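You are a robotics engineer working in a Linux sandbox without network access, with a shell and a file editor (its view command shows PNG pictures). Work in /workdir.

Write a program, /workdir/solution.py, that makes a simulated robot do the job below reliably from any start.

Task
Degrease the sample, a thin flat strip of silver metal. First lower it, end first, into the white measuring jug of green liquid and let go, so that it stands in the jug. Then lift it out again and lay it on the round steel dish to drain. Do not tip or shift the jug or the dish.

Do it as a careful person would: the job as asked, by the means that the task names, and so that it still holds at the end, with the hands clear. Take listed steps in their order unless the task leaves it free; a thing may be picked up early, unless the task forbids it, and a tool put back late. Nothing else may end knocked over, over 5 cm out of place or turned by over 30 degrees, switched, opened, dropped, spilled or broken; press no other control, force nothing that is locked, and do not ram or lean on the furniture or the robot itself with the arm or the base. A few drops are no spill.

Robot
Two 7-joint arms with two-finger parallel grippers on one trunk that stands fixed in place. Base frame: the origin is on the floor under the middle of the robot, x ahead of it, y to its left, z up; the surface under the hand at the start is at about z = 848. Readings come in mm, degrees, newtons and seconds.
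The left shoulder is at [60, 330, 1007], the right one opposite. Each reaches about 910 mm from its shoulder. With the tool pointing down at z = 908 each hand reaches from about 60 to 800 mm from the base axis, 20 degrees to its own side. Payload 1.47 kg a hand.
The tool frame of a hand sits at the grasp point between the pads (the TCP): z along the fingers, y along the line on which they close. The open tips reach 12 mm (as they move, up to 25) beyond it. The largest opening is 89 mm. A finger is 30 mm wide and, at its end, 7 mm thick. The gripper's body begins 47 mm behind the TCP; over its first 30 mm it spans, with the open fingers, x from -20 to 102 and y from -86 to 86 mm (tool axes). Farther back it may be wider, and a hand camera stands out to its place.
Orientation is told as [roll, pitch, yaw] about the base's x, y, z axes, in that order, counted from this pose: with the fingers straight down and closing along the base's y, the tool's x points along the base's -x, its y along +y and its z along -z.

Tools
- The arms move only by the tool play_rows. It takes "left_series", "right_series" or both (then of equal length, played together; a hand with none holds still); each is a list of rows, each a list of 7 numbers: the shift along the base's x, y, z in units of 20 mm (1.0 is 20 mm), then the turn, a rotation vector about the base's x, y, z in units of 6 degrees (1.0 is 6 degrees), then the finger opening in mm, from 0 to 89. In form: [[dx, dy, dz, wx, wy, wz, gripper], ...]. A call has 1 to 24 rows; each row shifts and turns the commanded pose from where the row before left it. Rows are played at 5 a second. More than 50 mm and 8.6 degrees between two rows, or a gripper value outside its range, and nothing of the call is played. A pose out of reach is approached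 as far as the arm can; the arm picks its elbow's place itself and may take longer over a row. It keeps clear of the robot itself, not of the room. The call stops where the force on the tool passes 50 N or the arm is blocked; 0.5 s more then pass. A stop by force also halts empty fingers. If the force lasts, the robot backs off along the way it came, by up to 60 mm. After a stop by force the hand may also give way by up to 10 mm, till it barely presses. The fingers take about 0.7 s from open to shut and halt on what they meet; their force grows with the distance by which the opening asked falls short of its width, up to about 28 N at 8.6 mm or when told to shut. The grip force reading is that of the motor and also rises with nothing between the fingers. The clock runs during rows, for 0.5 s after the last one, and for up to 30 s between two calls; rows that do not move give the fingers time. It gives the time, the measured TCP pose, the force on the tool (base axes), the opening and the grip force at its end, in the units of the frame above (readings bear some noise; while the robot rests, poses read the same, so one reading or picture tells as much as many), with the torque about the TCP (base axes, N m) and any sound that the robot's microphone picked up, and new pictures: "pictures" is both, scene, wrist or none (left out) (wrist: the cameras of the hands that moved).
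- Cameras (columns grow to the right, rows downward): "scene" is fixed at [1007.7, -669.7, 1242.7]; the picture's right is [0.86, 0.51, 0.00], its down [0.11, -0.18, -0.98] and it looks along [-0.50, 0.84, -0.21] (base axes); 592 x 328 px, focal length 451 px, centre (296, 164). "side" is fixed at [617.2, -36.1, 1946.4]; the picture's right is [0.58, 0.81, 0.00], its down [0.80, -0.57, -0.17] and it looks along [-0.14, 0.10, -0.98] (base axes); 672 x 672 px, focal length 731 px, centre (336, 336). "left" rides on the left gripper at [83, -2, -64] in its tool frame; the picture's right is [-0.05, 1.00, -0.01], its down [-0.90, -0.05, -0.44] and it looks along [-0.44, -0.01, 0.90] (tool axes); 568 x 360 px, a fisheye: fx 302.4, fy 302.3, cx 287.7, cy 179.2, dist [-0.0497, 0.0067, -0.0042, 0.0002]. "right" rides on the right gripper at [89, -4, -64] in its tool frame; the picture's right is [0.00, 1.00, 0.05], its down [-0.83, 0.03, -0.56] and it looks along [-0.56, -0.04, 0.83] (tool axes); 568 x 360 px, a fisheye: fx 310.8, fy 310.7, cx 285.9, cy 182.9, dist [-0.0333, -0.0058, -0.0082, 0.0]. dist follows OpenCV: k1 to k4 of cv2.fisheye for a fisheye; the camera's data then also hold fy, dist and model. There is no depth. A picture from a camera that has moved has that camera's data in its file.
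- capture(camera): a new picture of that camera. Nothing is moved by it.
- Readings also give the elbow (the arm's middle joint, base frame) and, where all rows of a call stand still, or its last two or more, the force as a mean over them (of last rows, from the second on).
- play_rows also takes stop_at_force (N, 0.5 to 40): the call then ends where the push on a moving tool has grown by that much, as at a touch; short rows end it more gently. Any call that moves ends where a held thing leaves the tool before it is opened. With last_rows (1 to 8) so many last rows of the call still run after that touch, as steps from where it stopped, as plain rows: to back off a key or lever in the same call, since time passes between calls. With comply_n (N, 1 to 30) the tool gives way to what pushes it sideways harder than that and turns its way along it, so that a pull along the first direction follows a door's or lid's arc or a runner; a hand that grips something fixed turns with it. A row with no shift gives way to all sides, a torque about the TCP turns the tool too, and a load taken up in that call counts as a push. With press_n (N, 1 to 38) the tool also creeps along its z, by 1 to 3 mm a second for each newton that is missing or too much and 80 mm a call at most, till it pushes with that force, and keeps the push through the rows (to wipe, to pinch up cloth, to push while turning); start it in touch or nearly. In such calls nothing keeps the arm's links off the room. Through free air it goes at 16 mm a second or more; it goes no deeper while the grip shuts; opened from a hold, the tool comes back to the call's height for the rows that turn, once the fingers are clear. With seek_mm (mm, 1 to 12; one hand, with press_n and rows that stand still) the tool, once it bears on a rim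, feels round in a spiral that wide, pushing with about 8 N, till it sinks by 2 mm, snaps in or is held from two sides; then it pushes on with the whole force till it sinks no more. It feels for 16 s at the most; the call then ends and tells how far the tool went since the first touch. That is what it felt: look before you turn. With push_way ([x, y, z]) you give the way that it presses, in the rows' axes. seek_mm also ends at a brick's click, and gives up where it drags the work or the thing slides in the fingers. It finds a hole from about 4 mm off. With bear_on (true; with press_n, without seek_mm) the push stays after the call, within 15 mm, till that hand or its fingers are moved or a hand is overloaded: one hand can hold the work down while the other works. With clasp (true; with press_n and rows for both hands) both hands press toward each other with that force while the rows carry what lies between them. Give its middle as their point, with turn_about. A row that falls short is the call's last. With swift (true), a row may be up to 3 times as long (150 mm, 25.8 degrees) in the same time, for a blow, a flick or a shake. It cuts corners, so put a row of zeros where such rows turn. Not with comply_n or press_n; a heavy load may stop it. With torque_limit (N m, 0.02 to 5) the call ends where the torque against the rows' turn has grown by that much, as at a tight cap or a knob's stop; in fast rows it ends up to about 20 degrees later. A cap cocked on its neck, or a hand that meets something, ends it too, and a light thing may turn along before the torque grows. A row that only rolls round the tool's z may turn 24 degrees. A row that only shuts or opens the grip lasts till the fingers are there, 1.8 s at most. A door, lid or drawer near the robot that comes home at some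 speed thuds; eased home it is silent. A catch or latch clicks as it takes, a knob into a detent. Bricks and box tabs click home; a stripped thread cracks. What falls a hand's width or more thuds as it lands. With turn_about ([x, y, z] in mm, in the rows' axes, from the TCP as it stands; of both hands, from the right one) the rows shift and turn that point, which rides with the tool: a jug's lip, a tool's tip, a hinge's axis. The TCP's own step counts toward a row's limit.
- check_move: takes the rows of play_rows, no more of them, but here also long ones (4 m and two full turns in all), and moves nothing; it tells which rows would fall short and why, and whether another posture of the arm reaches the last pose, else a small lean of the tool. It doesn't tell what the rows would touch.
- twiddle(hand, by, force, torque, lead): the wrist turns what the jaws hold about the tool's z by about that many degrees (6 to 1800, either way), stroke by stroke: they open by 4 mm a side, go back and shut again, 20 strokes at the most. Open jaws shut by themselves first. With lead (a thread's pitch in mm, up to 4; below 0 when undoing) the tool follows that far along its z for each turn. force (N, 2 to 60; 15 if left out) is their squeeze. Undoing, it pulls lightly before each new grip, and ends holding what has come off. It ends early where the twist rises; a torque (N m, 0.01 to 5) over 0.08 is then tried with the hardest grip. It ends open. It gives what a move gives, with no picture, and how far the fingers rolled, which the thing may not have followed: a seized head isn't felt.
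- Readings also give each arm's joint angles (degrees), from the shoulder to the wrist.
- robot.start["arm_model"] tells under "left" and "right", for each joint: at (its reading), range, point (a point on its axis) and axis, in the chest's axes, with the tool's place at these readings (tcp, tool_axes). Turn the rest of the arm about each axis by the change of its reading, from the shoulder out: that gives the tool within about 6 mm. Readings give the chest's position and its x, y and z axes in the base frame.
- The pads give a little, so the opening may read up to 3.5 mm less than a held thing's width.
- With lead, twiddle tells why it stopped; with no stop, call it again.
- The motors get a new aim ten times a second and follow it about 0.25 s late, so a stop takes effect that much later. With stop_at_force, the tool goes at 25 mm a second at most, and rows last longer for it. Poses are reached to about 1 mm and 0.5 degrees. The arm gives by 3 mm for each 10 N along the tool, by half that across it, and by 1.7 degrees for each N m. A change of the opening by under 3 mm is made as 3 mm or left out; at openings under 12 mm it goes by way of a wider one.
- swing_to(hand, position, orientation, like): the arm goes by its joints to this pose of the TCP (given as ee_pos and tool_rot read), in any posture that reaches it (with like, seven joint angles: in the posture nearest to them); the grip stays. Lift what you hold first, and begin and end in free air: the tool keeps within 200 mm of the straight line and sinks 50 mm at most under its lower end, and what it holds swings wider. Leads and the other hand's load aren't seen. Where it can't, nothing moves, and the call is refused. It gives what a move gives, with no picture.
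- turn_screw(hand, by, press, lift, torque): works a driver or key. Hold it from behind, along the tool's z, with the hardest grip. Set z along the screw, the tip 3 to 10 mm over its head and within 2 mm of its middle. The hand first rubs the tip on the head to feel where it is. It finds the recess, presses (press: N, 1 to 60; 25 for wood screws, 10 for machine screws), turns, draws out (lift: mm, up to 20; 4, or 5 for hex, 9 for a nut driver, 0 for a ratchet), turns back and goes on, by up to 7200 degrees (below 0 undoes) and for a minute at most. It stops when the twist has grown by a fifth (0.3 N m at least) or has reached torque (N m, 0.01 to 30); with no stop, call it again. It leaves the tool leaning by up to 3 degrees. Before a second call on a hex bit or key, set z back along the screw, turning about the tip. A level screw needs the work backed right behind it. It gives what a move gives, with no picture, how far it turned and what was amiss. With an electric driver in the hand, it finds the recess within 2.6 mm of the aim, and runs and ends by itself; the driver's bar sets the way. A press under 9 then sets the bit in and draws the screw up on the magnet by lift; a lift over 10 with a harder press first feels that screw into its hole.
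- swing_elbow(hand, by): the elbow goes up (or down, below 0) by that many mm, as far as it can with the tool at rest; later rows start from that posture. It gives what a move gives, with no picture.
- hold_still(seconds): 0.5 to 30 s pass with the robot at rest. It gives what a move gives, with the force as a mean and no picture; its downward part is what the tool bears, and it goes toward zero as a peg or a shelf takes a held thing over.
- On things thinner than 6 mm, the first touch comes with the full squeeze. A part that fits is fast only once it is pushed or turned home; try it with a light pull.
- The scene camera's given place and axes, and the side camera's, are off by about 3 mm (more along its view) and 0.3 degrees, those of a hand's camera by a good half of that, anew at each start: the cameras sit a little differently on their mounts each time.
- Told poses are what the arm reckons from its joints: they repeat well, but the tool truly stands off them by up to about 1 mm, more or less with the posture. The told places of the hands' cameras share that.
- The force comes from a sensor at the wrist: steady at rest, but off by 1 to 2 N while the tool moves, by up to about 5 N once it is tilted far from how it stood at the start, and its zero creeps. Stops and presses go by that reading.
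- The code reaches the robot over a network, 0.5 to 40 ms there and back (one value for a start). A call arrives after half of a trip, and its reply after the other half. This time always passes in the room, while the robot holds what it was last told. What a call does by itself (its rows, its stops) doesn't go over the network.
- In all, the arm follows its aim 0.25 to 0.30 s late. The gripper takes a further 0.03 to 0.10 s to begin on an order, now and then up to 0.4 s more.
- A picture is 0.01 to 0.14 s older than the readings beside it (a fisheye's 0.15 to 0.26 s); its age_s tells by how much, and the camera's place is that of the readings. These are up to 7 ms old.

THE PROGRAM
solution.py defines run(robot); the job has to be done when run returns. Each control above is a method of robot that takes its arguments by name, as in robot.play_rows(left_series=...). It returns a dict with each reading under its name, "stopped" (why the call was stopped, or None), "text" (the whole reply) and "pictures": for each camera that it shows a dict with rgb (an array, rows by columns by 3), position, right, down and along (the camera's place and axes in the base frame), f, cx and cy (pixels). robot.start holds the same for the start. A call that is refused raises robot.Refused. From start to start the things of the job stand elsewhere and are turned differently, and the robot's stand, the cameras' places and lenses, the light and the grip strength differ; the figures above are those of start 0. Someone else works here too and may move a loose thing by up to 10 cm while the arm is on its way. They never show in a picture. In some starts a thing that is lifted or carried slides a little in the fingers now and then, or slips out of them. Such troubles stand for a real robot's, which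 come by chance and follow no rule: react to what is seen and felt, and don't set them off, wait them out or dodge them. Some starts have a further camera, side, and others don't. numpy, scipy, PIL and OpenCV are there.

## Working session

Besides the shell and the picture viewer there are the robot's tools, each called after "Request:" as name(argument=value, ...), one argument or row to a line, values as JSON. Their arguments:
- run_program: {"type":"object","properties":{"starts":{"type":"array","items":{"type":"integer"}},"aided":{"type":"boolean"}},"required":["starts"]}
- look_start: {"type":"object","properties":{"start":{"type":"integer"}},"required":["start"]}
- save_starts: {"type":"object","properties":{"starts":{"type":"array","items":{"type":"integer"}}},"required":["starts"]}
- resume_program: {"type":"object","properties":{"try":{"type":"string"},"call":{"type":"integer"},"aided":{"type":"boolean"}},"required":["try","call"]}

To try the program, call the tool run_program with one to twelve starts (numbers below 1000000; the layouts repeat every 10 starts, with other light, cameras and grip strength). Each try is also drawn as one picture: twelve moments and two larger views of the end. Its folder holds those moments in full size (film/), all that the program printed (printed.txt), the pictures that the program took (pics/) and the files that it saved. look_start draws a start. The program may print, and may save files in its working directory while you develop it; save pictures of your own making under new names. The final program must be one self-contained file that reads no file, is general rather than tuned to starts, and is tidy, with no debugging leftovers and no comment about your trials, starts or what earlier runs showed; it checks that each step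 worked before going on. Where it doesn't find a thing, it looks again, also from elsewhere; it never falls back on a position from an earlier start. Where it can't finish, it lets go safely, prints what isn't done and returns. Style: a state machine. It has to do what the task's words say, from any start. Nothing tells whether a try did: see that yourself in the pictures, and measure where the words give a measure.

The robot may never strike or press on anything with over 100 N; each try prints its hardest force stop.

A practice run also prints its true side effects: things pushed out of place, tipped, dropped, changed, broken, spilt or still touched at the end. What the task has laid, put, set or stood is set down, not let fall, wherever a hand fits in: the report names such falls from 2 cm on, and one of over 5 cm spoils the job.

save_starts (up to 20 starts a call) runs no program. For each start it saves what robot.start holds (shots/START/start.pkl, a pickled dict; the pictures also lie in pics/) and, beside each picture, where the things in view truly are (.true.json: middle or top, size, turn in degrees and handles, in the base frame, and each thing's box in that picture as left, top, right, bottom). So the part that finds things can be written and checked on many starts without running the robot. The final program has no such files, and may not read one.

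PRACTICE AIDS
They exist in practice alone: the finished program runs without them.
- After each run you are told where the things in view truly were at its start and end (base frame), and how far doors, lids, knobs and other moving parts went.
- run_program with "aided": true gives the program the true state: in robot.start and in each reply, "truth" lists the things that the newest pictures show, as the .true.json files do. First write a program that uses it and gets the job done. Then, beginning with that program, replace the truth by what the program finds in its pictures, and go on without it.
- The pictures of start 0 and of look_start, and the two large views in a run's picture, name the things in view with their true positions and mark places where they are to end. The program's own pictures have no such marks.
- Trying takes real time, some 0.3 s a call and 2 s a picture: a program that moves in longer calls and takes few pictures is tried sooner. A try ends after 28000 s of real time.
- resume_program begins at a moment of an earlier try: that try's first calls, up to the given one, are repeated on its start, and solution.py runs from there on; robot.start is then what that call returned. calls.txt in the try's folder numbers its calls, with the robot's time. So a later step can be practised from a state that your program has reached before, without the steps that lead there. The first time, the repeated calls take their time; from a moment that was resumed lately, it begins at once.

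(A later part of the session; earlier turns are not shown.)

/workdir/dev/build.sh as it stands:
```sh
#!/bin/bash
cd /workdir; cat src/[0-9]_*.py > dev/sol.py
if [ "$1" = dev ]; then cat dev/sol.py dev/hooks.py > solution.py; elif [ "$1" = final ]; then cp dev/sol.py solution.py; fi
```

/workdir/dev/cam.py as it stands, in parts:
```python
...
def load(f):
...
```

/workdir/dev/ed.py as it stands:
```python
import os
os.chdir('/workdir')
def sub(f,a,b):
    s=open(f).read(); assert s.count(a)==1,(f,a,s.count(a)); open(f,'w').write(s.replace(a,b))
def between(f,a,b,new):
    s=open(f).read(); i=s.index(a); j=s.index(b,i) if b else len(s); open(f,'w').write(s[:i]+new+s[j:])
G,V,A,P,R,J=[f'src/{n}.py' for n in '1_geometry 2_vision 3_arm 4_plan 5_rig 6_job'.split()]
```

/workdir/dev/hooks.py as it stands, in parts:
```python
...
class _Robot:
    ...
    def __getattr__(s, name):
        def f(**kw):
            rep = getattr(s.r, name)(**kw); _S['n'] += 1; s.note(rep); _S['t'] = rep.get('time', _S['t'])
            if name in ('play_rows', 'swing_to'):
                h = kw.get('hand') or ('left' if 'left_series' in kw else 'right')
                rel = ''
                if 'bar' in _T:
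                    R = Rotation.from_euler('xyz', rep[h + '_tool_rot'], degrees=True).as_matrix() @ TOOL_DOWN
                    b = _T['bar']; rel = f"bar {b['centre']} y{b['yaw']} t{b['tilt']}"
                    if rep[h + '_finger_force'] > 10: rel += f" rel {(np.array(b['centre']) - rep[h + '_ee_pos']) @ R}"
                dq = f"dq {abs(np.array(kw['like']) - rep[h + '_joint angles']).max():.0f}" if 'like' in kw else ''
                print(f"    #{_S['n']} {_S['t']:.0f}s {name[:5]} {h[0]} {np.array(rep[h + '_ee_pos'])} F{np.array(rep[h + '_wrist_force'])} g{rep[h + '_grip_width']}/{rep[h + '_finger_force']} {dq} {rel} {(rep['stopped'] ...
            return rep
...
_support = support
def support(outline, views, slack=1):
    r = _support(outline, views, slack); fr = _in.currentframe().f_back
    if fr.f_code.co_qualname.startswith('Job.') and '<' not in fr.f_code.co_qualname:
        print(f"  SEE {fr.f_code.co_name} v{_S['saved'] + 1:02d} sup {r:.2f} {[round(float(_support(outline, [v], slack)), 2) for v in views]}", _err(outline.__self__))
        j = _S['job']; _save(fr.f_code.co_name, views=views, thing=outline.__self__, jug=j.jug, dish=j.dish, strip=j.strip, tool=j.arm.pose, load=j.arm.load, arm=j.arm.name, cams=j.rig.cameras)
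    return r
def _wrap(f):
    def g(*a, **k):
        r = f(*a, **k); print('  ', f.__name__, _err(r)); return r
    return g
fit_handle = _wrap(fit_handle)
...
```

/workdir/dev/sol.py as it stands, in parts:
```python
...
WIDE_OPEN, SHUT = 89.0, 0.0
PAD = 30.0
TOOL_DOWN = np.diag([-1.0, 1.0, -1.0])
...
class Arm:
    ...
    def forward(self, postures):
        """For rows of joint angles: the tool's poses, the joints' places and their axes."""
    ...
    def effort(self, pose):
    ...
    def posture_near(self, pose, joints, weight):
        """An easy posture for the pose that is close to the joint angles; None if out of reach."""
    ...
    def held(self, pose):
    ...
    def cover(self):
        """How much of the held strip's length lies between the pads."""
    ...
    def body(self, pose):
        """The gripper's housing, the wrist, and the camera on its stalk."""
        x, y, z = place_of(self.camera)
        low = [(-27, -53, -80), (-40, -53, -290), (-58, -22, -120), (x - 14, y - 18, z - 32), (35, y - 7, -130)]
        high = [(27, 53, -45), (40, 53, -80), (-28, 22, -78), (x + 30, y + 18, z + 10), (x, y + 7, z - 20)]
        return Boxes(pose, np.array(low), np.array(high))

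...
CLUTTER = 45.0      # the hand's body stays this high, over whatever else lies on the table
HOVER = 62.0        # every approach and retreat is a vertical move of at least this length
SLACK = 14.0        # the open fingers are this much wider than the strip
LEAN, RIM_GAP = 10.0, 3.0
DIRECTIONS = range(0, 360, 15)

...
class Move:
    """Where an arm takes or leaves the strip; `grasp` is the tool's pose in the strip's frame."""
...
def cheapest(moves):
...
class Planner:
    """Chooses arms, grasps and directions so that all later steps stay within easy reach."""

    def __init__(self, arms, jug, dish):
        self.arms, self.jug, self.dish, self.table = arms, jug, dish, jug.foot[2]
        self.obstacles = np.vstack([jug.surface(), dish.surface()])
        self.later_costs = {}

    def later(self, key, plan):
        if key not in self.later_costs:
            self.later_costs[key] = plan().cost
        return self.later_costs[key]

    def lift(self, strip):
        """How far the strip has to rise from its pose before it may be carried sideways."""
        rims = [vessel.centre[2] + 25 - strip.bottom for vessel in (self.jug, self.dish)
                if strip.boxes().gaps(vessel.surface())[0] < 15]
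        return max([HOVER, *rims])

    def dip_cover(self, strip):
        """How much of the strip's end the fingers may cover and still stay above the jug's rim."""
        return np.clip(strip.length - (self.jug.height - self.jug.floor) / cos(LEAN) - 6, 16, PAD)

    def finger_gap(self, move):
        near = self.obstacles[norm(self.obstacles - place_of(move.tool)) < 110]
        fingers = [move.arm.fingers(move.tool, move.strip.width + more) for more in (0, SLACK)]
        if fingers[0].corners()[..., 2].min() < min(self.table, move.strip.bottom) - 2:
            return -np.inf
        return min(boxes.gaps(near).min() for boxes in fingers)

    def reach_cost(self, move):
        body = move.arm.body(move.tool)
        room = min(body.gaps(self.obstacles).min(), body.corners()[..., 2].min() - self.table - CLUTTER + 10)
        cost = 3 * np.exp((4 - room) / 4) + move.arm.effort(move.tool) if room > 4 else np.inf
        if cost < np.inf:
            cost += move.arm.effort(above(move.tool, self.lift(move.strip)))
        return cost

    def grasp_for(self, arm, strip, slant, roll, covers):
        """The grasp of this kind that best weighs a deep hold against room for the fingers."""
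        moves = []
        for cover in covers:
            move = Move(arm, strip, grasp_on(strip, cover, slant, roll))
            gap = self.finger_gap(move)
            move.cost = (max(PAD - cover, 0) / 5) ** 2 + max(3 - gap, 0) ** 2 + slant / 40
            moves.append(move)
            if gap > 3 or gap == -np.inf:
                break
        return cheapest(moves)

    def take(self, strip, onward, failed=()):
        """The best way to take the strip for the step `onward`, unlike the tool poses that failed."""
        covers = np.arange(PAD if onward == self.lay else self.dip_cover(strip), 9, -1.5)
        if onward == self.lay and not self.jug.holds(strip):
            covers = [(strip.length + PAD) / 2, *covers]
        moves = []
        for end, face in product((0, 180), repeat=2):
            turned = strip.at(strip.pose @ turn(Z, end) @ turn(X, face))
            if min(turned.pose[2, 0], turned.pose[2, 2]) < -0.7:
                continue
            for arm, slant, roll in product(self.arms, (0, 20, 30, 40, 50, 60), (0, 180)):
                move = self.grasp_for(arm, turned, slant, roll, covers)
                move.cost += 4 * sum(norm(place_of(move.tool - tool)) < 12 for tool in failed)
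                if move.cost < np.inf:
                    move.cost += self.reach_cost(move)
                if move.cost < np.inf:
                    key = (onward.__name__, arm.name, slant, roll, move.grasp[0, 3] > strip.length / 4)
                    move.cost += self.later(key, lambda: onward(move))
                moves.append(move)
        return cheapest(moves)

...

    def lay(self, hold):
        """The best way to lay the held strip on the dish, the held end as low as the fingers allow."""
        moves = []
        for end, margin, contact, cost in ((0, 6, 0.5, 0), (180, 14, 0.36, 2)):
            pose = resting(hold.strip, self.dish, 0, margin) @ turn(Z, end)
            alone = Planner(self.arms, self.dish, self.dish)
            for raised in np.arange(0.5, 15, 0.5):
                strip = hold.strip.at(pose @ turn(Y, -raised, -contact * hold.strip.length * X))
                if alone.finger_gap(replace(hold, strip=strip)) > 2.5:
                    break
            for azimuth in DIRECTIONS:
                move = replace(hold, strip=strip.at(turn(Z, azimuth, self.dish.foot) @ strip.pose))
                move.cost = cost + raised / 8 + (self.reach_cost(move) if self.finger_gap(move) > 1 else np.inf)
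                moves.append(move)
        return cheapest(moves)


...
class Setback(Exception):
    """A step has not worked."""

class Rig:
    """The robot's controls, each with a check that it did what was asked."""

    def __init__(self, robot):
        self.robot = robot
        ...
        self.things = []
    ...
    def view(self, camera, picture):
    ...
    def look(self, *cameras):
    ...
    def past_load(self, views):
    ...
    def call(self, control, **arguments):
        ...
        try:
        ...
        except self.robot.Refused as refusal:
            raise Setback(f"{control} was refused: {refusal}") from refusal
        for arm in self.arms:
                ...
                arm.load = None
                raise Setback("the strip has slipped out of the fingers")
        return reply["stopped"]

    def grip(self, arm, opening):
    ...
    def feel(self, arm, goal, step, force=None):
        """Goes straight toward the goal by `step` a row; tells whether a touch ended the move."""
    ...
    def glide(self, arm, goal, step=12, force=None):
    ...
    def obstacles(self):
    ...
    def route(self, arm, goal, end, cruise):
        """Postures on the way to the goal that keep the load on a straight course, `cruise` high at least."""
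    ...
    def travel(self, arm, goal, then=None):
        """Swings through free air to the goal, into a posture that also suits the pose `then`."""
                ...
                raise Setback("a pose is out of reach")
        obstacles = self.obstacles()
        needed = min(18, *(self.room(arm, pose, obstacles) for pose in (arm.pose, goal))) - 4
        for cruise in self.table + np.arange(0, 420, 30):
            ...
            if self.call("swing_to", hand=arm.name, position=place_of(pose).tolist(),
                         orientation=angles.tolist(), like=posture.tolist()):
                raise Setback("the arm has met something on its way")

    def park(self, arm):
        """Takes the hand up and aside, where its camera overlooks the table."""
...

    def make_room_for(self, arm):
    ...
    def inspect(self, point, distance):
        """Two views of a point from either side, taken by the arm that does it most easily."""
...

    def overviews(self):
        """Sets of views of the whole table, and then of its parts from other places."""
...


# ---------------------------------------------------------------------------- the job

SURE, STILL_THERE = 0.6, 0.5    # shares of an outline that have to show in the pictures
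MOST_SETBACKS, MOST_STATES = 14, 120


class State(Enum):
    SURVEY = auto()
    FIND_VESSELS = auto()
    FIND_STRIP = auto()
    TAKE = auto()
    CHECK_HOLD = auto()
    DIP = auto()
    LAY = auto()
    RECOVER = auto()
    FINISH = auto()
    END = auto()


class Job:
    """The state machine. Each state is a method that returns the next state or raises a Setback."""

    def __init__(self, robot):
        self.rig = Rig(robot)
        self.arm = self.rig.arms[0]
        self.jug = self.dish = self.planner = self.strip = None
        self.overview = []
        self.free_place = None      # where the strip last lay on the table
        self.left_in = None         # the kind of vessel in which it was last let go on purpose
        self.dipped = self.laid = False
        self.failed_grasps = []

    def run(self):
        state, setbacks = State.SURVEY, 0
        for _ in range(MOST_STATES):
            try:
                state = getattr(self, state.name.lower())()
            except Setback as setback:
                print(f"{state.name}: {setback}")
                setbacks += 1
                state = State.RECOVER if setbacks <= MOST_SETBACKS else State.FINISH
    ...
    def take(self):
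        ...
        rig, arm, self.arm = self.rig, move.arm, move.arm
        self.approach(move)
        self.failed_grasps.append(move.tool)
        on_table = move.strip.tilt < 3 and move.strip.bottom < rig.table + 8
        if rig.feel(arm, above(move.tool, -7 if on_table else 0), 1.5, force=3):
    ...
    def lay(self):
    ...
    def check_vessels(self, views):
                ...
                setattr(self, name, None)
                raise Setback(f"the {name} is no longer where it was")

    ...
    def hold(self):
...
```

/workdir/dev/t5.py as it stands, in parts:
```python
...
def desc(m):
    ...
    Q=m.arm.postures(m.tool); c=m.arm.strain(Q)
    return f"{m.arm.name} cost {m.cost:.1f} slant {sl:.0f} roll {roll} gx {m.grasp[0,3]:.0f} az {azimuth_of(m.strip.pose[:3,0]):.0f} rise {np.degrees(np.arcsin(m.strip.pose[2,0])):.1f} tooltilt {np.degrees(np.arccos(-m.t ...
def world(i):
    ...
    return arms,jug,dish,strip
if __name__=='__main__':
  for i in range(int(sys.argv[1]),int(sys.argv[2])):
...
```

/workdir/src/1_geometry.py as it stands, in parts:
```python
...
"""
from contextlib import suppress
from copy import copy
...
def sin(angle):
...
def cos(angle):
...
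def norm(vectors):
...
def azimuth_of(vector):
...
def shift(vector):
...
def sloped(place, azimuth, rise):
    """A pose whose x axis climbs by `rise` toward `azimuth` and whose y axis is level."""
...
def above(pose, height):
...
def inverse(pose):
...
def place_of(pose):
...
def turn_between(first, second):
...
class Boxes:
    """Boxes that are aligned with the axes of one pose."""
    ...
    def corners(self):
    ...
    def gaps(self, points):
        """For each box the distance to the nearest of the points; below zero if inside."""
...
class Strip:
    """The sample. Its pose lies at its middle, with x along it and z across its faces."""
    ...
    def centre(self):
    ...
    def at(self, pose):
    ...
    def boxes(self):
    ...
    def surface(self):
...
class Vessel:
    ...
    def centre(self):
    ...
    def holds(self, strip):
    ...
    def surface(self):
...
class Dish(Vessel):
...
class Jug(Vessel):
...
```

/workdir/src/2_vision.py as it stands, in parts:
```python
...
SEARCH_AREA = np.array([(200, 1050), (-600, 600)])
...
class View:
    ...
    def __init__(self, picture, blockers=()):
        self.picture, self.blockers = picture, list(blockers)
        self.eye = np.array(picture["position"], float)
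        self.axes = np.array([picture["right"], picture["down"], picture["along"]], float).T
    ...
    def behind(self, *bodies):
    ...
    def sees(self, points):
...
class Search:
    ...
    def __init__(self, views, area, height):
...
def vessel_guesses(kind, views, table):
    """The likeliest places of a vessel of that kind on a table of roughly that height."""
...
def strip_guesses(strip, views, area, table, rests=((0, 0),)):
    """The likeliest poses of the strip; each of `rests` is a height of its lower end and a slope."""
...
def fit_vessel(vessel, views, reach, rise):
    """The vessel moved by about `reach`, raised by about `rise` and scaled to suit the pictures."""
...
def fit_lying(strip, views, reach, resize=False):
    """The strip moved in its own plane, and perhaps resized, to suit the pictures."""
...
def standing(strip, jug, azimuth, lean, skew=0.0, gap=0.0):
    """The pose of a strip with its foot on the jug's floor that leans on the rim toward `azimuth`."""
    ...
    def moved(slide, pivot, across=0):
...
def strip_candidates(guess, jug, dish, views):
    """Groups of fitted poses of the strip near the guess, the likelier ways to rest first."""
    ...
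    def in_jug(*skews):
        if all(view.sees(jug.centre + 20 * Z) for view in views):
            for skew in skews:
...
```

```bash
cd /workdir/dev; python - <<'EOF'
from ed import *
sub(V,"view.sees(jug.centre + 20 * Z)","view.sees(jug.centre)")
between(A,'        low = [(-27, -53, -80)','        return Boxes(pose, np.array(low)','''        low = [(-27, -53, -80), (-40, -53, -290), (-58, -22, -120), (-110, -110, -285),
               (x - 14, y - 18, z - 32), (35, y - 7, -130)]
        high = [(27, 53, -45), (40, 53, -80), (-28, 22, -78), (110, 110, -205),
                (x + 30, y + 18, z + 10), (x, y + 7, z - 20)]
''')
sub(P,"LEAN, RIM_GAP = 10.0, 3.0\n","LEANS = (11, 17)    # the strip is stood at one of these angles, short of the jug's rim by RIM_GAP\nRIM_GAP = 5.0\n")
between(P,'    def __init__(self, arms, jug, dish):','    def finger_gap(','''    def __init__(self, arms, jug, dish):
        self.arms, self.jug, self.dish = arms, jug, dish
        self.obstacles = np.vstack([jug.surface(), dish.surface()])
        self.later_costs = {}
        self.failed = []        # tool poses that have led to a setback

    @property
    def table(self):
        return self.jug.foot[2]

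    def later(self, key, plan):
        if key not in self.later_costs:
            self.later_costs[key] = plan().cost
        return self.later_costs[key]

    def lift(self, strip):
        """How far the strip has to rise from its pose before it may be carried sideways."""
        if strip.boxes().gaps(self.obstacles)[0] > 15:
            return HOVER
        return max(HOVER, self.jug.centre[2] + 25 - strip.bottom)

    def dip_cover(self, strip):
        """How much of the strip's end the fingers may cover and still stay above the jug's rim."""
        return np.clip(strip.length - (self.jug.height - self.jug.floor) / cos(LEANS[0]) - 6, 16, PAD)

''')
between(P,'    def reach_cost(','    def grasp_for(','''    def reach_cost(self, move):
        body = move.arm.body(move.tool)
        room = min(body.gaps(self.obstacles).min(), body.corners()[..., 2].min() - self.table - CLUTTER + 10)
        cost = 3 * np.exp((4 - room) / 4) + move.arm.effort(move.tool) if room > 4 else np.inf
        if cost < np.inf:
            cost += move.arm.effort(above(move.tool, self.lift(move.strip)))
        return cost + 4 * sum(norm(place_of(move.tool - tool)) < 12 for tool in self.failed)

''')
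sub(P,"max(3 - gap, 0) ** 2 + slant / 40","max(3 - gap, 0) ** 2 + (slant / 45) ** 2")
sub(P,'''    def take(self, strip, onward, failed=()):
        """The best way to take the strip for the step `onward`, unlike the tool poses that failed."""''','''    def take(self, strip, onward):
        """The best way to take the strip for the step `onward`."""''')
sub(P,"                move.cost += 4 * sum(norm(place_of(move.tool - tool)) < 12 for tool in failed)\n","")
between(P,'''        moves = []
        for azimuth in DIRECTIONS:
            move = replace(hold, strip=hold.strip.at(standing''','    def lay(','''        moves = []
        for lean in LEANS:
            for azimuth in DIRECTIONS:
                pose = standing(hold.strip, self.jug, azimuth, lean, gap=RIM_GAP)
                move = replace(hold, strip=hold.strip.at(pose))
                move.cost = self.reach_cost(move) + norm(turn_between(hold.tool, move.tool)) / 150
                if move.cost < np.inf:
                    settled = hold.strip.at(standing(hold.strip, self.jug, azimuth, LEANS[0] + 3))
                    move.cost += self.later(azimuth, lambda: self.take(settled, self.lay))
                moves.append(move)
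            if cheapest(moves).cost < 10:
                break
        return cheapest(moves)

''')
sub(P,'''                move.cost = cost + raised / 8 + (self.reach_cost(move) if self.finger_gap(move) > 1 else np.inf)
''','''                move.cost = cost + raised / 8 + norm(turn_between(hold.tool, move.tool)) / 150
                move.cost += self.reach_cost(move) if self.finger_gap(move) > 1 else np.inf
''')
EOF
bash build.sh; (OMP_NUM_THREADS=1 python t5.py 0 5 > /tmp/a.txt &  OMP_NUM_THREADS=1 python t5.py 5 10 > /tmp/b.txt; wait; cat /tmp/a.txt /tmp/b.txt | sed -e 's/ q .*\]//' | paste - - - - - | sed -e 's/cost//g; s/slant /s/g; s/roll /r/g; s/tooltilt /tt/g; s/strain /st/g; s/rise [-0-9.]*//g; s/[\t ]\+/ /g')
```

```text
0 time 5.6 pick left 8.0 s-0 r180 gx 59 az 179 tt0 st0.1 dip left 6.9 s-0 r180 gx 59 az -45 tt79 st0.1 gap 6.0 retr left 4.1 s50 r180 gx 64 az -45 tt28 st0.0 gap 2.7 lay left 2.1 s50 r180 gx 64 az 180 tt31 st0.1
1 time 5.5 pick right 6.6 s-0 r0 gx 59 az -108 tt0 st0.1 dip right 5.8 s-0 r0 gx 59 az -75 tt73 st0.2 gap 3.2 retr right 4.0 s60 r0 gx 63 az -75 tt18 st0.0 gap 3.5 lay right 1.3 s60 r0 gx 63 az -135 tt42 st0.0
2 time 4.9 pick left 5.1 s-0 r180 gx 59 az 26 tt0 st0.0 dip left 4.5 s-0 r180 gx 59 az -15 tt79 st0.1 gap 6.0 retr left 2.9 s-0 r180 gx 58 az -15 tt78 st0.1 gap 3.9 lay left 0.8 s-0 r180 gx 58 az -15 tt16 st0.0
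3 time 2.8 pick right 5.3 s-0 r180 gx 59 az 138 tt0 st0.1 dip right 4.8 s-0 r180 gx 59 az 15 tt79 st0.1 gap 6.0 retr right 2.9 s-0 r180 gx 58 az 15 tt78 st0.1 gap 3.9 lay right 0.8 s-0 r180 gx 58 az 15 tt16 st0.0
4 time 1.9 pick INF dip INF gap 6.0 retr INF gap 2.5 lay INF
5 time 3.1 pick right 10.1 s-0 r180 gx 59 az -53 tt0 st0.0 dip right 9.5 s-0 r180 gx 59 az 45 tt79 st0.1 gap 6.0 retr right 6.6 s30 r0 gx 63 az 45 tt48 st0.2 gap 2.4 lay right 3.8 s30 r0 gx 63 az -165 tt39 st0.0
6 time 4.7 pick left 6.9 s-0 r180 gx 59 az -147 tt0 st0.0 dip left 6.2 s-0 r180 gx 59 az -45 tt79 st0.0 gap 6.0 retr right 4.0 s60 r0 gx 63 az -45 tt18 st0.0 gap 3.6 lay right 1.5 s60 r0 gx 63 az -150 tt42 st0.0
7 time 4.6 pick left 7.4 s-0 r180 gx 59 az 175 tt0 st0.1 dip left 6.6 s-0 r180 gx 59 az -45 tt79 st0.1 gap 6.0 retr left 3.8 s30 r180 gx 63 az -45 tt48 st0.0 gap 2.4 lay left 1.3 s30 r180 gx 63 az -150 tt14 st0.0
8 time 1.0 pick left 9.0 s-0 r180 gx 59 az -151 tt0 st0.1 dip left 8.1 s-0 r180 gx 59 az 0 tt79 st0.8 gap 6.0 retr right 3.7 s20 r180 gx 61 az 0 tt58 st0.1 gap 1.8 lay right 1.1 s20 r180 gx 61 az -90 tt5 st0.0
9 time 5.5 pick left 7.3 s-0 r180 gx 59 az -145 tt0 st0.0 dip left 6.6 s-0 r180 gx 59 az -45 tt79 st0.2 gap 6.0 retr left 3.9 s40 r180 gx 64 az -45 tt38 st0.1 gap 2.7 lay left 1.5 s40 r180 gx 64 az -150 tt23 st0.1
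```

```bash
cd /workdir/dev; python - <<'EOF'
from ed import *
between(P,'        if strip.boxes().gaps(self.obstacles)[0] > 15:','    def dip_cover','''        rims = [vessel.centre[2] + 25 - strip.bottom for vessel in (self.jug, self.dish)
                if strip.boxes().gaps(vessel.surface())[0] < 15]
        return max([HOVER, *rims])

''')
EOF
bash build.sh; OMP_NUM_THREADS=1 python t5.py 4 5; python - <<'EOF'
from t5 import *
for i in range(10):
    a,j,d,s=world(i); print(i,j.foot[:2].round(),j.handle,d.foot[:2],s.centre[:2],round(norm(j.foot-d.foot)))
EOF
```

```text
4 time 2.0
  pick right cost 14.6 slant -0 roll 180 gx 59 az 52 rise 0.0 tooltilt 0 strain 0.0 q [ 16.  16.  -5. 113.   2.  51. -42.]
  dip  right cost 13.9 slant -0 roll 180 gx 59 az 0 rise 73.0 tooltilt 73 strain 0.1 q [ 42.  54. -38.  87.  17. -22.  18.] gap 3.2
  retr right cost 11.7 slant 30 roll 0 gx 63 az 0 rise 78.0 tooltilt 48 strain 0.2 q [  11.   44.    3.   71.  -34.   21. -141.] gap 2.3
  lay  right cost 8.2 slant 30 roll 0 gx 63 az -150 rise -8.7 tooltilt 39 strain 1.5 q [30. 64.  0. 46. -0. 31.  0.]
0 [622. -26.] 27.0 [794.  87.] [425.  -7.] 206
1 [ 596. -154.] 3.0 [748.  98.] [389. -45.] 294
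2 [705.  64.] -26.0 [575. 172.] [357. -94.] 169
3 [ 784. -222.] -35.0 [ 626. -108.] [ 443. -157.] 195
4 [ 827. -152.] 35.0 [833. 115.] [ 536. -274.] 267
5 [717.  53.] 48.0 [852. -44.] [ 601. -205.] 166
6 [ 634. -212.] -51.0 [853.  -7.] [ 422. -134.] 300
7 [ 660. -147.] -125.0 [740. 180.] [482. -85.] 337
8 [802. -97.] 143.0 [606.  11.] [732. 144.] 224
9 [598.  40.] -24.0 [736. 262.] [ 508. -116.] 261
```

```bash
cd /workdir/dev; python - <<'EOF'
from ed import *
between(R,'''        obstacles = self.obstacles()
        needed = min(18''','    def park(','''        obstacles, routes = self.obstacles(), []
        wanted = min(18, *(self.room(arm, pose, obstacles) for pose in (arm.pose, goal))) - 4
        for cruise in self.table + np.arange(0, 420, 30):
            postures = self.route(arm, goal, end, cruise)
            steps = np.linspace([arm.joints, *postures[:-1]], postures, 12).reshape(-1, 7)
            routes.append((min(self.room(arm, pose, obstacles) for pose in arm.forward(steps)[0]), postures))
            if routes[-1][0] > wanted:
                break
        room, postures = max(routes, key=lambda route: route[0])
        if room < min(wanted, 4):
            raise Setback("there is no free way for the arm")
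        for pose, posture in zip([*arm.forward(postures)[0][:-1], goal], postures):
            self.swing(arm, pose, posture)

    def swing(self, arm, pose, posture):
        """One short leg of a route: by the joints or, where that is refused, in a straight line."""
        angles = Rotation.from_matrix(pose[:3, :3] @ TOOL_DOWN).as_euler("xyz", degrees=True)
        try:
            if self.call("swing_to", hand=arm.name, position=place_of(pose).tolist(),
                         orientation=angles.tolist(), like=posture.tolist()):
                raise Setback("the arm has met something on its way")
        except Refusal:
            self.glide(arm, pose)

''')
sub(R,'''class Rig:''','''class Refusal(Setback):
    """The robot has not accepted a call."""


class Rig:''')
sub(R,'raise Setback(f"{control} was refused','raise Refusal(f"{control} was refused')
open(J,'w').write('''# ---------------------------------------------------------------------------- the job

SURE, STILL_THERE = 0.65, 0.55      # shares of an outline that have to show in the pictures
MOST_SETBACKS, MOST_STATES = 16, 140


class State(Enum):
    SURVEY = auto()
    FIND_VESSELS = auto()
    FIND_STRIP = auto()
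    TAKE = auto()
    CHECK_HOLD = auto()
    DIP = auto()
    LAY = auto()
    PUT_BACK = auto()
    RECOVER = auto()
    FINISH = auto()
    END = auto()


class Job:
    """The state machine. Each state is a method that returns the next state or raises a Setback."""

    def __init__(self, robot):
        self.rig = Rig(robot)
        self.arm = self.rig.arms[0]
        self.jug = self.dish = self.planner = self.strip = None
        self.overview = []
        self.free_place = None      # the strip as it last lay on the table
        self.first_cover = 0        # how much of it was between the pads when they closed
        self.left_in = None         # the kind of vessel in which it was last let go on purpose
        self.dipped = self.laid = False

    def run(self):
        state, setbacks = State.SURVEY, 0
        for _ in range(MOST_STATES):
            try:
                state = getattr(self, state.name.lower())()
            except Setback as setback:
                print(f"{state.name}: {setback}")
                setbacks += 1
                state = State.RECOVER if setbacks <= MOST_SETBACKS else State.FINISH
            if state is State.END:
                return
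        self.finish()

    # The states

    def survey(self):
        self.overview = self.rig.first_views + next(self.rig.overviews())
        return State.FIND_VESSELS

    def find_vessels(self):
        if not self.jug:
            self.jug = self.find_vessel(Jug, 8)
            self.rig.table = self.jug.foot[2]
            self.note_things()
        self.dish = self.dish or self.find_vessel(Dish, 1.5)
        if not self.planner:
            self.level(self.rig.table)
            self.planner = Planner(self.rig.arms, self.jug, self.dish)
        return State.CHECK_HOLD if self.arm.load else State.FIND_STRIP

    def find_strip(self):
        found = next(filter(None, map(self.strip_near, self.strip_places())), None)
        if not found:
            print("The strip is nowhere to be seen.")
            return State.FINISH
        self.strip = found
        self.note_things()
        if self.jug.holds(found):
            self.dipped = self.left_in is Jug
        elif self.dish.holds(found):
            self.laid = self.left_in is Dish
        else:
            self.dipped = False
        return State.FINISH if self.laid else State.TAKE

    def take(self):
        move = self.planner.take(self.strip, self.planner.lay if self.dipped else self.planner.dip)
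        if move.cost == np.inf:
            raise Setback("no hand can take the strip where it is")
        rig, arm, self.arm = self.rig, move.arm, move.arm
        on_table = move.strip.tilt < 3 and move.strip.bottom < rig.table + 8
        self.approach(move)
        with self.trying(move):
            if rig.feel(arm, above(move.tool, -7 if on_table else 0), 1.5, force=3):
                rig.glide(arm, above(arm.pose, 2.6))
            rig.grip(arm, SHUT)
            if abs(arm.opening - move.strip.width + 1) > 4:
                raise Setback("the fingers have not closed on the strip's edges")
        arm.load, self.left_in = replace(move.strip, pose=inverse(move.grasp), width=arm.opening), None
        self.first_cover = arm.cover()
        if on_table:
            self.free_place = arm.held(arm.pose)
            self.level(self.free_place.bottom)
        self.note_things()
        clear = above(arm.pose, self.planner.lift(move.strip))
        rig.glide(arm, above(arm.pose, 12), 3)
        rig.glide(arm, clear, 10)
        return State.CHECK_HOLD

    def check_hold(self):
        """A strip that has slid far out of the fingers goes back into the jug, to be taken anew."""
        self.measure_hold()
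        slid_out = self.strip.tilt > 45 and self.arm.cover() < 0.7 * self.first_cover
        return State.LAY if self.dipped and not slid_out else State.DIP

    def dip(self):
        move = self.planner.dip(self.hold())
        return self.set_down(move, Jug) if move.cost < np.inf else State.PUT_BACK

    def lay(self):
        move = self.planner.lay(self.hold())
        return self.set_down(move, Dish) if move.cost < np.inf else State.DIP

    def put_back(self):
        move = replace(self.hold(), strip=self.free_place)
        if not self.free_place or self.planner.reach_cost(move) == np.inf:
            raise Setback("the strip can't be set down as it is held")
        return self.set_down(move, None)

    def recover(self):
        arm, self.overview = self.arm, []
        if not arm.load and arm.order == SHUT:
            self.rig.grip(arm, self.strip.width + SLACK)
        if self.planner and self.rig.room(arm, arm.pose, self.rig.obstacles()) < 12:
            self.rig.glide(arm, above(arm.pose, self.planner.lift(arm.held(arm.pose)) if arm.load else HOVER))
        self.check_vessels(self.rig.look(*self.rig.cameras))
        return State.FIND_VESSELS

    def finish(self):
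        rig, arm = self.rig, self.arm
        with suppress(Setback):
            if arm.load and self.planner:
                self.put_back()
        with suppress(Setback):
            if arm.load:
                rig.feel(arm, above(arm.pose, rig.table - 10 - arm.held(arm.pose).bottom), 2, force=3)
                self.let_go()
        for each in rig.arms:
            with suppress(Setback):
                rig.park(each)
        if self.laid:
            print("Done: the strip has stood in the jug and now lies on the dish.")
        else:
            print("Not done:" + ("" if self.dipped else " standing the strip in the jug, and"),
                  "laying the strip on the dish.")
        return State.END

    # What the states share

    def note_things(self):
        """Tells the rig what to keep clear of; a strip that isn't held may stand out of the jug."""
        things = [self.jug, self.dish]
        if self.strip and not self.arm.load:
            things += [self.strip, self.jug and replace(self.jug, height=self.strip.length)]
        self.rig.things = [thing for thing in things if thing]

    def past_vessels(self, views):
        return [view.behind(self.jug, self.dish) for view in views]

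    def level(self, table):
        """Takes over a better height of the table; the rims stay where they were seen."""
        self.rig.table = table
        for vessel in (self.jug, self.dish):
            vessel.height, vessel.foot[2] = vessel.centre[2] - table, table
        self.note_things()

    @contextmanager
    def trying(self, move):
        """Has the planner shun the move if it ends in a setback."""
        self.planner.failed.append(move.tool)
        yield
        self.planner.failed.clear()

    def overviews(self):
        if self.overview:
            yield self.overview
        yield from self.rig.overviews()

    def find_vessel(self, kind, doubt):
        """Looks closely at the likely places of a vessel; the table's height is known to about `doubt`."""
        for overview in self.overviews():
            for guess in vessel_guesses(kind, overview, self.rig.table):
                views = self.rig.inspect(guess.centre, 130 + 1.5 * guess.radius)
                found = fit_vessel(guess, views, 6, 6)
                found.foot[2] = np.clip(found.foot[2], self.rig.table - 2 * doubt, self.rig.table + 2 * doubt)
                found = fit_vessel(found, views, 2, min(doubt, 3))
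                if support(found.outline, views) > SURE:
                    return fit_handle(found, views + overview) if kind is Jug else found
        raise Setback(f"the {kind.__name__.lower()} is nowhere to be seen")

    def check_vessels(self, views):
        views = self.rig.past_load(views)
        for name, vessel in (("jug", self.jug), ("dish", self.dish)):
            if vessel and support(vessel.outline, views, 2) < STILL_THERE:
                setattr(self, name, None)
                self.planner = None
                raise Setback(f"the {name} is no longer where it was")

    def certainty(self, strip, views):
        """How well the pictures bear out the strip; outside the vessels its colour has to stand out too."""
        return support(strip.outline, views, coloured=not (self.jug.holds(strip) or self.dish.holds(strip)))

    def strip_places(self):
        if self.strip:
            yield self.strip
        for overview in self.overviews():
            model = self.strip or Strip(np.eye(4))
            yield from strip_guesses(model, self.past_vessels(overview), SEARCH_AREA, self.rig.table)[:2]

    def strip_near(self, guess):
        views = self.past_vessels(self.rig.inspect(guess.centre + 40 * sin(guess.tilt) * Z, 210))
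        for group in strip_candidates(guess, self.jug, self.dish, views) if views else ():
            found = max(group, key=lambda strip: self.certainty(strip, views), default=guess)
            if not self.strip:
                found = fit_lying(found, views, 2, resize=True)
            if self.certainty(found, views) > SURE:
                return found
        return None

    def approach(self, move):
        """Brings the open fingers down to just over the grasp, watching the strip on the way."""
        rig, arm = self.rig, move.arm
        rig.make_room_for(arm)
        rig.grip(arm, move.strip.width + SLACK)
        rig.travel(arm, above(move.tool, HOVER), move.tool)
        for height in (32, 9):
            rig.glide(arm, above(move.tool, height), 3, force=5)
            views = self.past_vessels(rig.look(arm.name))
            seen = fit_lying(move.strip, views, 2)
            if self.certainty(seen, views) < STILL_THERE or norm(seen.centre - move.strip.centre) > 6:
                raise Mishap("the strip is no longer where it was")

    def hold(self):
        return Move(self.arm, self.strip, inverse(self.arm.load.pose))

    def measure_hold(self):
        """Looks how the strip sits in the fingers; tells how far that is from what was believed."""
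        arm, views = self.arm, self.rig.look(*self.rig.cameras)
        believed = arm.held(arm.pose)
        self.strip = fit_held(believed, arm.pose, self.past_vessels(views))
        arm.load = self.strip.at(inverse(arm.pose) @ self.strip.pose)
        self.check_vessels(views)
        return norm(self.strip.surface() - believed.surface()).max()

    def set_down(self, move, kind):
        """Carries the strip over its place, lowers it till it bears, lets go and withdraws."""
        rig, arm = self.rig, self.arm
        with self.trying(move):
            rig.travel(arm, self.planner.hover(move), move.tool)
            if self.measure_hold() > 12:
                raise Mishap("the strip has slid in the fingers")
            move.grasp = self.hold().grasp
            rig.glide(arm, above(move.tool, place_of(arm.pose - move.tool)[2]), 4)
            rig.glide(arm, above(move.tool, 20), 4, force=5)
            if not rig.feel(arm, above(move.tool, -12), 1.5, force=2.5):
                raise Setback("the strip has found no support")
        self.left_in = kind
        self.let_go()
        return State.FIND_STRIP

    def let_go(self):
        arm = self.arm
        self.strip, arm.load = arm.held(arm.pose), None
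        self.note_things()
        self.rig.grip(arm, self.strip.width + SLACK)
        self.rig.glide(arm, above(arm.pose, HOVER), 8)


def run(robot):
    Job(robot).run()
''')
sub(J,'''        self.approach(move)
        with self.trying(move):
''','''        with self.trying(move):
            self.approach(move)
''')
between(J,'        """Has the planner shun','    def overviews','''        """Has the planner shun a move that ends in a setback of its own making."""
        try:
            yield
        except Mishap:
            raise
        except Setback:
            self.planner.failed.append(move.tool)
            raise

''')
sub(J,'raise Setback(f"the {name} is no longer','raise Mishap(f"the {name} is no longer')
sub(R,'raise Setback("the strip has slipped','raise Mishap("the strip has slipped')
sub(R,'''class Rig:''','''class Mishap(Setback):
    """A thing has slid, slipped or been moved."""


class Rig:''')
sub(P,'    def dip_cover(','''    def hover(self, move):
        """The tool's pose over a place to set the strip down: as high as the jug, if that is in easy reach."""
        low = above(move.tool, self.lift(move.strip))
        high = above(move.tool, max(HOVER, self.jug.centre[2] + 25 - move.strip.bottom))
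        return high if move.arm.effort(high) < move.arm.effort(low) + 1 else low

    def dip_cover(''')
sub(G,'from contextlib import suppress','from contextlib import contextmanager, suppress')
H='dev/hooks.py'
sub(H,'''def support(outline, views, slack=1):
    r = _support(outline, views, slack); fr = _in.currentframe().f_back
''','''def support(outline, views, slack=1, coloured=False, fr=None):
    r = _support(outline, views, slack, coloured); fr = fr or _in.currentframe().f_back
    if fr.f_code.co_name == 'certainty': fr = fr.f_back
''')
sub(H,"def _wrap(f):",'''_fit_held = fit_held
def fit_held(strip, tool, views):
    r = _fit_held(strip, tool, views); support(r.outline, views, fr=_in.currentframe().f_back); return r
def _wrap(f):''')
EOF
bash build.sh dev; cat > t8.py <<'EOF'
from t5 import *
import multiprocessing as mp, sol
class Fake:
    class Refused(Exception): pass
    def __init__(s,start): s.start=start; s.n=0
def run1(seed):
    rng=np.random.default_rng(seed); s=pickle.load(open(f'../shots/{seed%20}/start.pkl','rb'))
    arms,jug,dish,strip=world(seed%20); z=jug.foot[2]
    while seed>=10:
        jug=Jug(np.array([rng.uniform(590,835),rng.uniform(-230,120),z]),handle=rng.uniform(0,360))
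        dish=Dish(np.array([rng.uniform(570,860),rng.uniform(-150,270),z]))
        strip=Strip(sloped([rng.uniform(330,760),rng.uniform(-300,170),z+3],rng.uniform(0,360),0))
        P=np.vstack([jug.surface(),dish.surface()]); P[:,2]=z+3
        if 160<norm(jug.foot-dish.foot)<345 and strip.boxes().gaps(P)[0]>30 and norm((jug.surface()-dish.foot)[:,:2]).min()>90 and norm(dish.foot[:2])<860 and norm(jug.foot[:2])<850: break
    rig=Rig(Fake(s)); rig.table=z; log=[]; 
    def call(control,**k):
        if control=='swing_to':
            a=[x for x in rig.arms if x.name==k['hand']][0]; log.append((abs(a.joints-k['like']).max(),bool(a.load))); a.joints=np.array(k['like']); a.pose=shift(k['position']); a.pose[:3,:3]=Rotation.from_euler('xyz',k['orientation'],degrees=True).as_matrix()@TOOL_DOWN
    def to(a,pose):
        q=a.posture_near(pose,a.joints,.1)
        if q is None: raise Setback('glide unreachable')
        a.joints,a.pose=q,pose
    rig.call=call; rig.look=lambda *c:[None]; rig.past_load=lambda v:v
    P=Planner(rig.arms,jug,dish); out=''; t0=time.time()
    try:
        for a in rig.arms: rig.park(a)
        for k,on in enumerate((P.dip,P.lay)):
            rig.things=[jug,dish,strip,replace(jug,height=140)]
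            if not rig.inspect(strip.centre+40*sin(strip.tilt)*Z,210): raise Setback('inspect')
            m=P.take(strip,on); out+=f' {m.arm.name[0]}{m.cost:.0f}'
            if m.cost==np.inf: raise Setback('take')
            a=m.arm; rig.make_room_for(a); a.opening=54; rig.travel(a,above(m.tool,HOVER),m.tool); to(a,m.tool); a.opening=40; a.load=m.strip.at(inverse(m.grasp)); rig.things=[jug,dish]
            to(a,above(m.tool,P.lift(m.strip))); d=on(Move(a,a.held(a.pose),m.grasp))
            if d.cost==np.inf: raise Setback('onward')
            n=len(log); rig.travel(a,P.hover(d),d.tool); out+=f'({sum(l[0] for l in log[n:]):.0f})'; to(a,d.tool); a.load=None; a.opening=54; to(a,above(d.tool,HOVER))
            strip=strip.at(standing(strip,jug,azimuth_of(d.strip.pose[:3,0]),90-d.strip.tilt+2.7)) if k==0 else d.strip
        rig.things=[jug,dish,strip]
        if not rig.inspect(strip.centre,210): raise Setback('inspect')
        for a in rig.arms: rig.park(a)
    except Setback as e: out+=f'\n  FAIL {e} jug {jug.foot[:2].round()} {jug.handle:.0f} dish {dish.foot[:2].round()} strip {strip.centre[:2].round()} {azimuth_of(strip.pose[:3,0]):.0f}\n'
    return f'{seed}:{out} {time.time()-t0:.0f}s'
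if __name__=='__main__':
    with mp.Pool(2) as p: print(' | '.join(p.map(run1,range(int(sys.argv[1]),int(sys.argv[2])),1)))
EOF
time OMP_NUM_THREADS=1 python t8.py 0 70
```

```text
0: l8(165) l4(144) 8s | 1: r7(76) r5(59) 8s | 2: l5(139) l3(84) 8s | 3: r5(142) r2(87) 5s | 4: r15(115) linf
  FAIL take jug [ 827. -152.] 35 dish [833. 115.] strip [ 850. -152.] 0
 3s | 5: r10(134) r7(150) 6s | 6: l7(136) r4(118) 7s | 7: l7(144) l4(105) 8s | 8: l9
  FAIL there is no free way for the arm jug [802. -97.] 143 dish [606.  11.] strip [732. 144.] -151
 3s | 9: l7(165) l4(110) 9s | 10: r7(130) r4(85) 5s | 11: l9(145) l5(144) 4s | 12: r9(100) r6(120) 4s | 13: l11(120) l19(163) 5s | 14: r11(115) r15(156) 5s | 15: l5(122) l2(81) 6s | 16: l5(108) l3(89) 7s | 17: r7(107) r4(80) 5s | 18: r9(134) r6(158) 4s | 19: l7(94) r4(151) 7s | 20: l6(132) l3(86) 7s | 21: l8(115) l5(132) 5s | 22: r8(168) r5(132) 6s | 23: r6(126) l3(76) 5s | 24: l6(120) l2(88) 6s | 25: r5(121) r2(81) 6s | 26: r8(144) r4(138) 4s | 27: r8
  FAIL there is no free way for the arm jug [ 775. -136.] 284 dish [701. 122.] strip [ 715. -286.] 124
 5s | 28: r6(124) r3(66) 5s | 29: l8(134) l5(175) 5s | 30: l7(102) l4(140) 8s | 31: r7(91) l4(93) 8s | 32: r115(279) l2(80) 8s | 33: r8(160) r4(106) 5s | 34: l8(184) l4(153) 8s | 35: r8(131) r5(160) 8s | 36: r8(114) l6(127) 8s | 37: l7(137) r4(159) 8s | 38: l9(159) l6(146) 7s | 39: l6(147) l3(102) 8s | 40: r6(119) l3(58) 7s | 41: l10(119) l7(147) 4s | 42: r6(119) r3(95) 5s | 43: r10(160) r7(156) 5s | 44: r7(162) r3(60) 4s | 45: l8(133) l5(135) 6s | 46: l9(196) r7(118) 5s | 47: r6(121) l3(75) 5s | 48: r6(207) r3(86) 6s | 49: r7(212) l4(86) 7s | 50: l6(142) l3(134) 5s | 51: r5(124) l3(55) 7s | 52: r7(162) r4(125) 8s | 53: r7(133) l4(54) 4s | 54: l11(102) l13(135) 4s | 55: l6(109) l2(72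) 5s | 56: r8(135) r8(147) 5s | 57: l7(146) r4(162) 6s | 58: l6(130) l3(89) 7s | 59: l6(147) l3(74) 8s | 60: linf
  FAIL take jug [ 686. -118.] 244 dish [576.  88.] strip [665. -16.] -154
 0s | 61: r7(136) l4(115) 8s | 62: r6(122) r2(83) 6s | 63: r7(105) l4(128) 6s | 64: l6(92) l3(71) 4s | 65: r6(237) l3(72) 10s | 66: l7(115) r4(118) 7s | 67: r6(264) l3(81) 8s | 68: r8(144) l4(75) 5s | 69: r7(108) l4(90) 7s
real	3m49.434s
user	7m29.292s
sys	0m0.382s
```

Request:
run_program(
  starts=[130,133,134,135,136,138,139,141,142,147],
  aided=true,
)

```text
start 130: the program ran to its end; ended at 169 s after 118 calls; force stops 0; side effects: none; picture: runs/010_start130/film.png
truly, at the start (base frame, mm): marked flat bar middle [425.0, -7.0, 851.0], turned -1.0 degrees; measuring jug middle [638.0, -18.0, 903.0], turned 27.0 degrees; steel parts dish middle [794.0, 87.0, 869.0], turned 111.0 degrees; sanding block middle [570.0, -299.0, 863.0], turned -78.0 degrees
truly, at the end (base frame, mm): marked flat bar middle [776.0, 87.0, 881.0], turned 0.0 degrees; measuring jug middle [638.0, -18.0, 903.0], turned 27.0 degrees; steel parts dish middle [794.0, 87.0, 869.0], turned 111.0 degrees; sanding block middle [570.0, -299.0, 863.0], turned -78.0 degrees

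start 133: the program ran to its end; ended at 182 s after 132 calls; force stops 0; side effects: none; picture: runs/010_start133/film.png
truly, at the start (base frame, mm): marked flat bar middle [443.0, -157.0, 857.0], turned -42.0 degrees; measuring jug middle [799.0, -232.0, 909.0], turned -35.0 degrees; steel parts dish middle [626.0, -108.0, 875.0], turned -77.0 degrees
truly, at the end (base frame, mm): marked flat bar middle [641.0, -105.0, 886.0], turned 15.0 degrees; measuring jug middle [799.0, -232.0, 909.0], turned -35.0 degrees; steel parts dish middle [626.0, -108.0, 875.0], turned -77.0 degrees

start 134: the program ran to its end; ended at 168 s after 125 calls; force stops 0; side effects: none; picture: runs/010_start134/film.png
truly, at the start (base frame, mm): marked flat bar middle [536.0, -274.0, 853.0], turned 52.0 degrees; measuring jug middle [842.0, -142.0, 905.0], turned 35.0 degrees; steel parts dish middle [833.0, 115.0, 871.0], turned -155.0 degrees
truly, at the end (base frame, mm): marked flat bar middle [853.0, 127.0, 884.0], turned -149.0 degrees; measuring jug middle [843.0, -142.0, 905.0], turned 35.0 degrees; steel parts dish middle [833.0, 115.0, 871.0], turned -155.0 degrees

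start 135: the program ran to its end; ended at 171 s after 117 calls; force stops 0; side effects: none; picture: runs/010_start135/film.png
truly, at the start (base frame, mm): marked flat bar middle [601.0, -205.0, 851.0], turned -53.0 degrees; measuring jug middle [729.0, 66.0, 903.0], turned 48.0 degrees; steel parts dish middle [852.0, -44.0, 869.0], turned 177.0 degrees
truly, at the end (base frame, mm): marked flat bar middle [873.0, -39.0, 882.0], turned -165.0 degrees; measuring jug middle [730.0, 67.0, 903.0], turned 48.0 degrees; steel parts dish middle [852.0, -44.0, 869.0], turned 177.0 degrees

start 136: the program ran to its end; ended at 714 s after 585 calls; force stops 0; side effects: none; picture: runs/010_start136/film.png
truly, at the start (base frame, mm): marked flat bar middle [422.0, -134.0, 852.0], turned -147.0 degrees; measuring jug middle [645.0, -226.0, 904.0], turned -51.0 degrees; steel parts dish middle [853.0, -7.0, 870.0], turned -33.0 degrees
truly, at the end (base frame, mm): marked flat bar middle [634.0, -243.0, 922.0], turned -90.0 degrees; measuring jug middle [645.0, -229.0, 904.0], turned -52.0 degrees; steel parts dish middle [853.0, -7.0, 870.0], turned -33.0 degrees

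start 138: the program ran to its end; ended at 175 s after 216 calls; force stops 0; side effects: none; picture: runs/010_start138/film.png
truly, at the start (base frame, mm): marked flat bar middle [732.0, 144.0, 861.0], turned -151.0 degrees; measuring jug middle [788.0, -86.0, 914.0], turned 143.0 degrees; steel parts dish middle [606.0, 11.0, 879.0], turned -49.0 degrees; wire brush middle [581.0, 180.0, 879.0], turned -161.0 degrees
truly, at the end (base frame, mm): marked flat bar middle [786.0, 70.0, 861.0], turned -146.0 degrees; measuring jug middle [788.0, -86.0, 914.0], turned 143.0 degrees; steel parts dish middle [606.0, 11.0, 879.0], turned -49.0 degrees; lift table pump handle middle [279.0, -407.0, 795.0], turned to 0.0 degrees (shut 0.0, open 40.0)
truly, parts that move: lift table pump handle turns from 0 (shut) to 40 (open) degrees: 0 at the start, 0 to 0 on the way, 0 at the end

start 139: the program ran to its end; ended at 351 s after 257 calls; force stops 0; side effects: none; picture: runs/010_start139/film.png
truly, at the start (base frame, mm): marked flat bar middle [509.0, -116.0, 849.0], turned -145.0 degrees; measuring jug middle [614.0, 33.0, 901.0], turned -24.0 degrees; steel parts dish middle [736.0, 262.0, 867.0], turned 0.0 degrees
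truly, at the end (base frame, mm): marked flat bar middle [744.0, 253.0, 879.0], turned -45.0 degrees; measuring jug middle [617.0, 31.0, 901.0], turned -28.0 degrees; steel parts dish middle [736.0, 262.0, 867.0], turned 0.0 degrees

start 141: the program ran to its end; ended at 383 s after 286 calls; force stops 0; side effects: none; picture: runs/010_start141/film.png
truly, at the start (base frame, mm): marked flat bar middle [389.0, -45.0, 854.0], turned 72.0 degrees; measuring jug middle [614.0, -153.0, 906.0], turned 3.0 degrees; steel parts dish middle [748.0, 98.0, 872.0], turned -62.0 degrees
truly, at the end (base frame, mm): marked flat bar middle [733.0, 91.0, 884.0], turned 15.0 degrees; measuring jug middle [619.0, -160.0, 906.0], turned 6.0 degrees; steel parts dish middle [748.0, 98.0, 872.0], turned -62.0 degrees; sanding block middle [596.0, -283.0, 866.0], turned -94.0 degrees

start 142: the program ran to its end; ended at 173 s after 125 calls; force stops 0; side effects: none; picture: runs/010_start142/film.png
truly, at the start (base frame, mm): marked flat bar middle [357.0, -94.0, 855.0], turned 26.0 degrees; measuring jug middle [721.0, 56.0, 908.0], turned -26.0 degrees; steel parts dish middle [575.0, 172.0, 873.0], turned -21.0 degrees; sanding block middle [562.0, -245.0, 867.0], turned 0.0 degrees
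truly, at the end (base frame, mm): marked flat bar middle [588.0, 169.0, 885.0], turned -15.0 degrees; measuring jug middle [722.0, 56.0, 908.0], turned -25.0 degrees; steel parts dish middle [575.0, 172.0, 873.0], turned -21.0 degrees; sanding block middle [562.0, -245.0, 867.0], turned 0.0 degrees

start 147: the program ran to its end; ended at 680 s after 464 calls; force stops 0; side effects: none; picture: runs/010_start147/film.png
truly, at the start (base frame, mm): marked flat bar middle [482.0, -85.0, 849.0], turned 175.0 degrees; measuring jug middle [650.0, -162.0, 901.0], turned -125.0 degrees; steel parts dish middle [740.0, 180.0, 867.0], turned -174.0 degrees; sanding block middle [553.0, -254.0, 861.0], turned -92.0 degrees
truly, at the end (base frame, mm): marked flat bar middle [755.0, 190.0, 879.0], turned -150.0 degrees; measuring jug middle [653.0, -166.0, 901.0], turned -125.0 degrees; steel parts dish middle [738.0, 180.0, 867.0], turned -175.0 degrees; sanding block middle [553.0, -254.0, 861.0], turned -92.0 degrees
truly, parts that move: lift table pump handle turns from 0 (shut) to 40 (open) degrees: 0 at the start, 0 to 0 on the way, 0 at the end
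```

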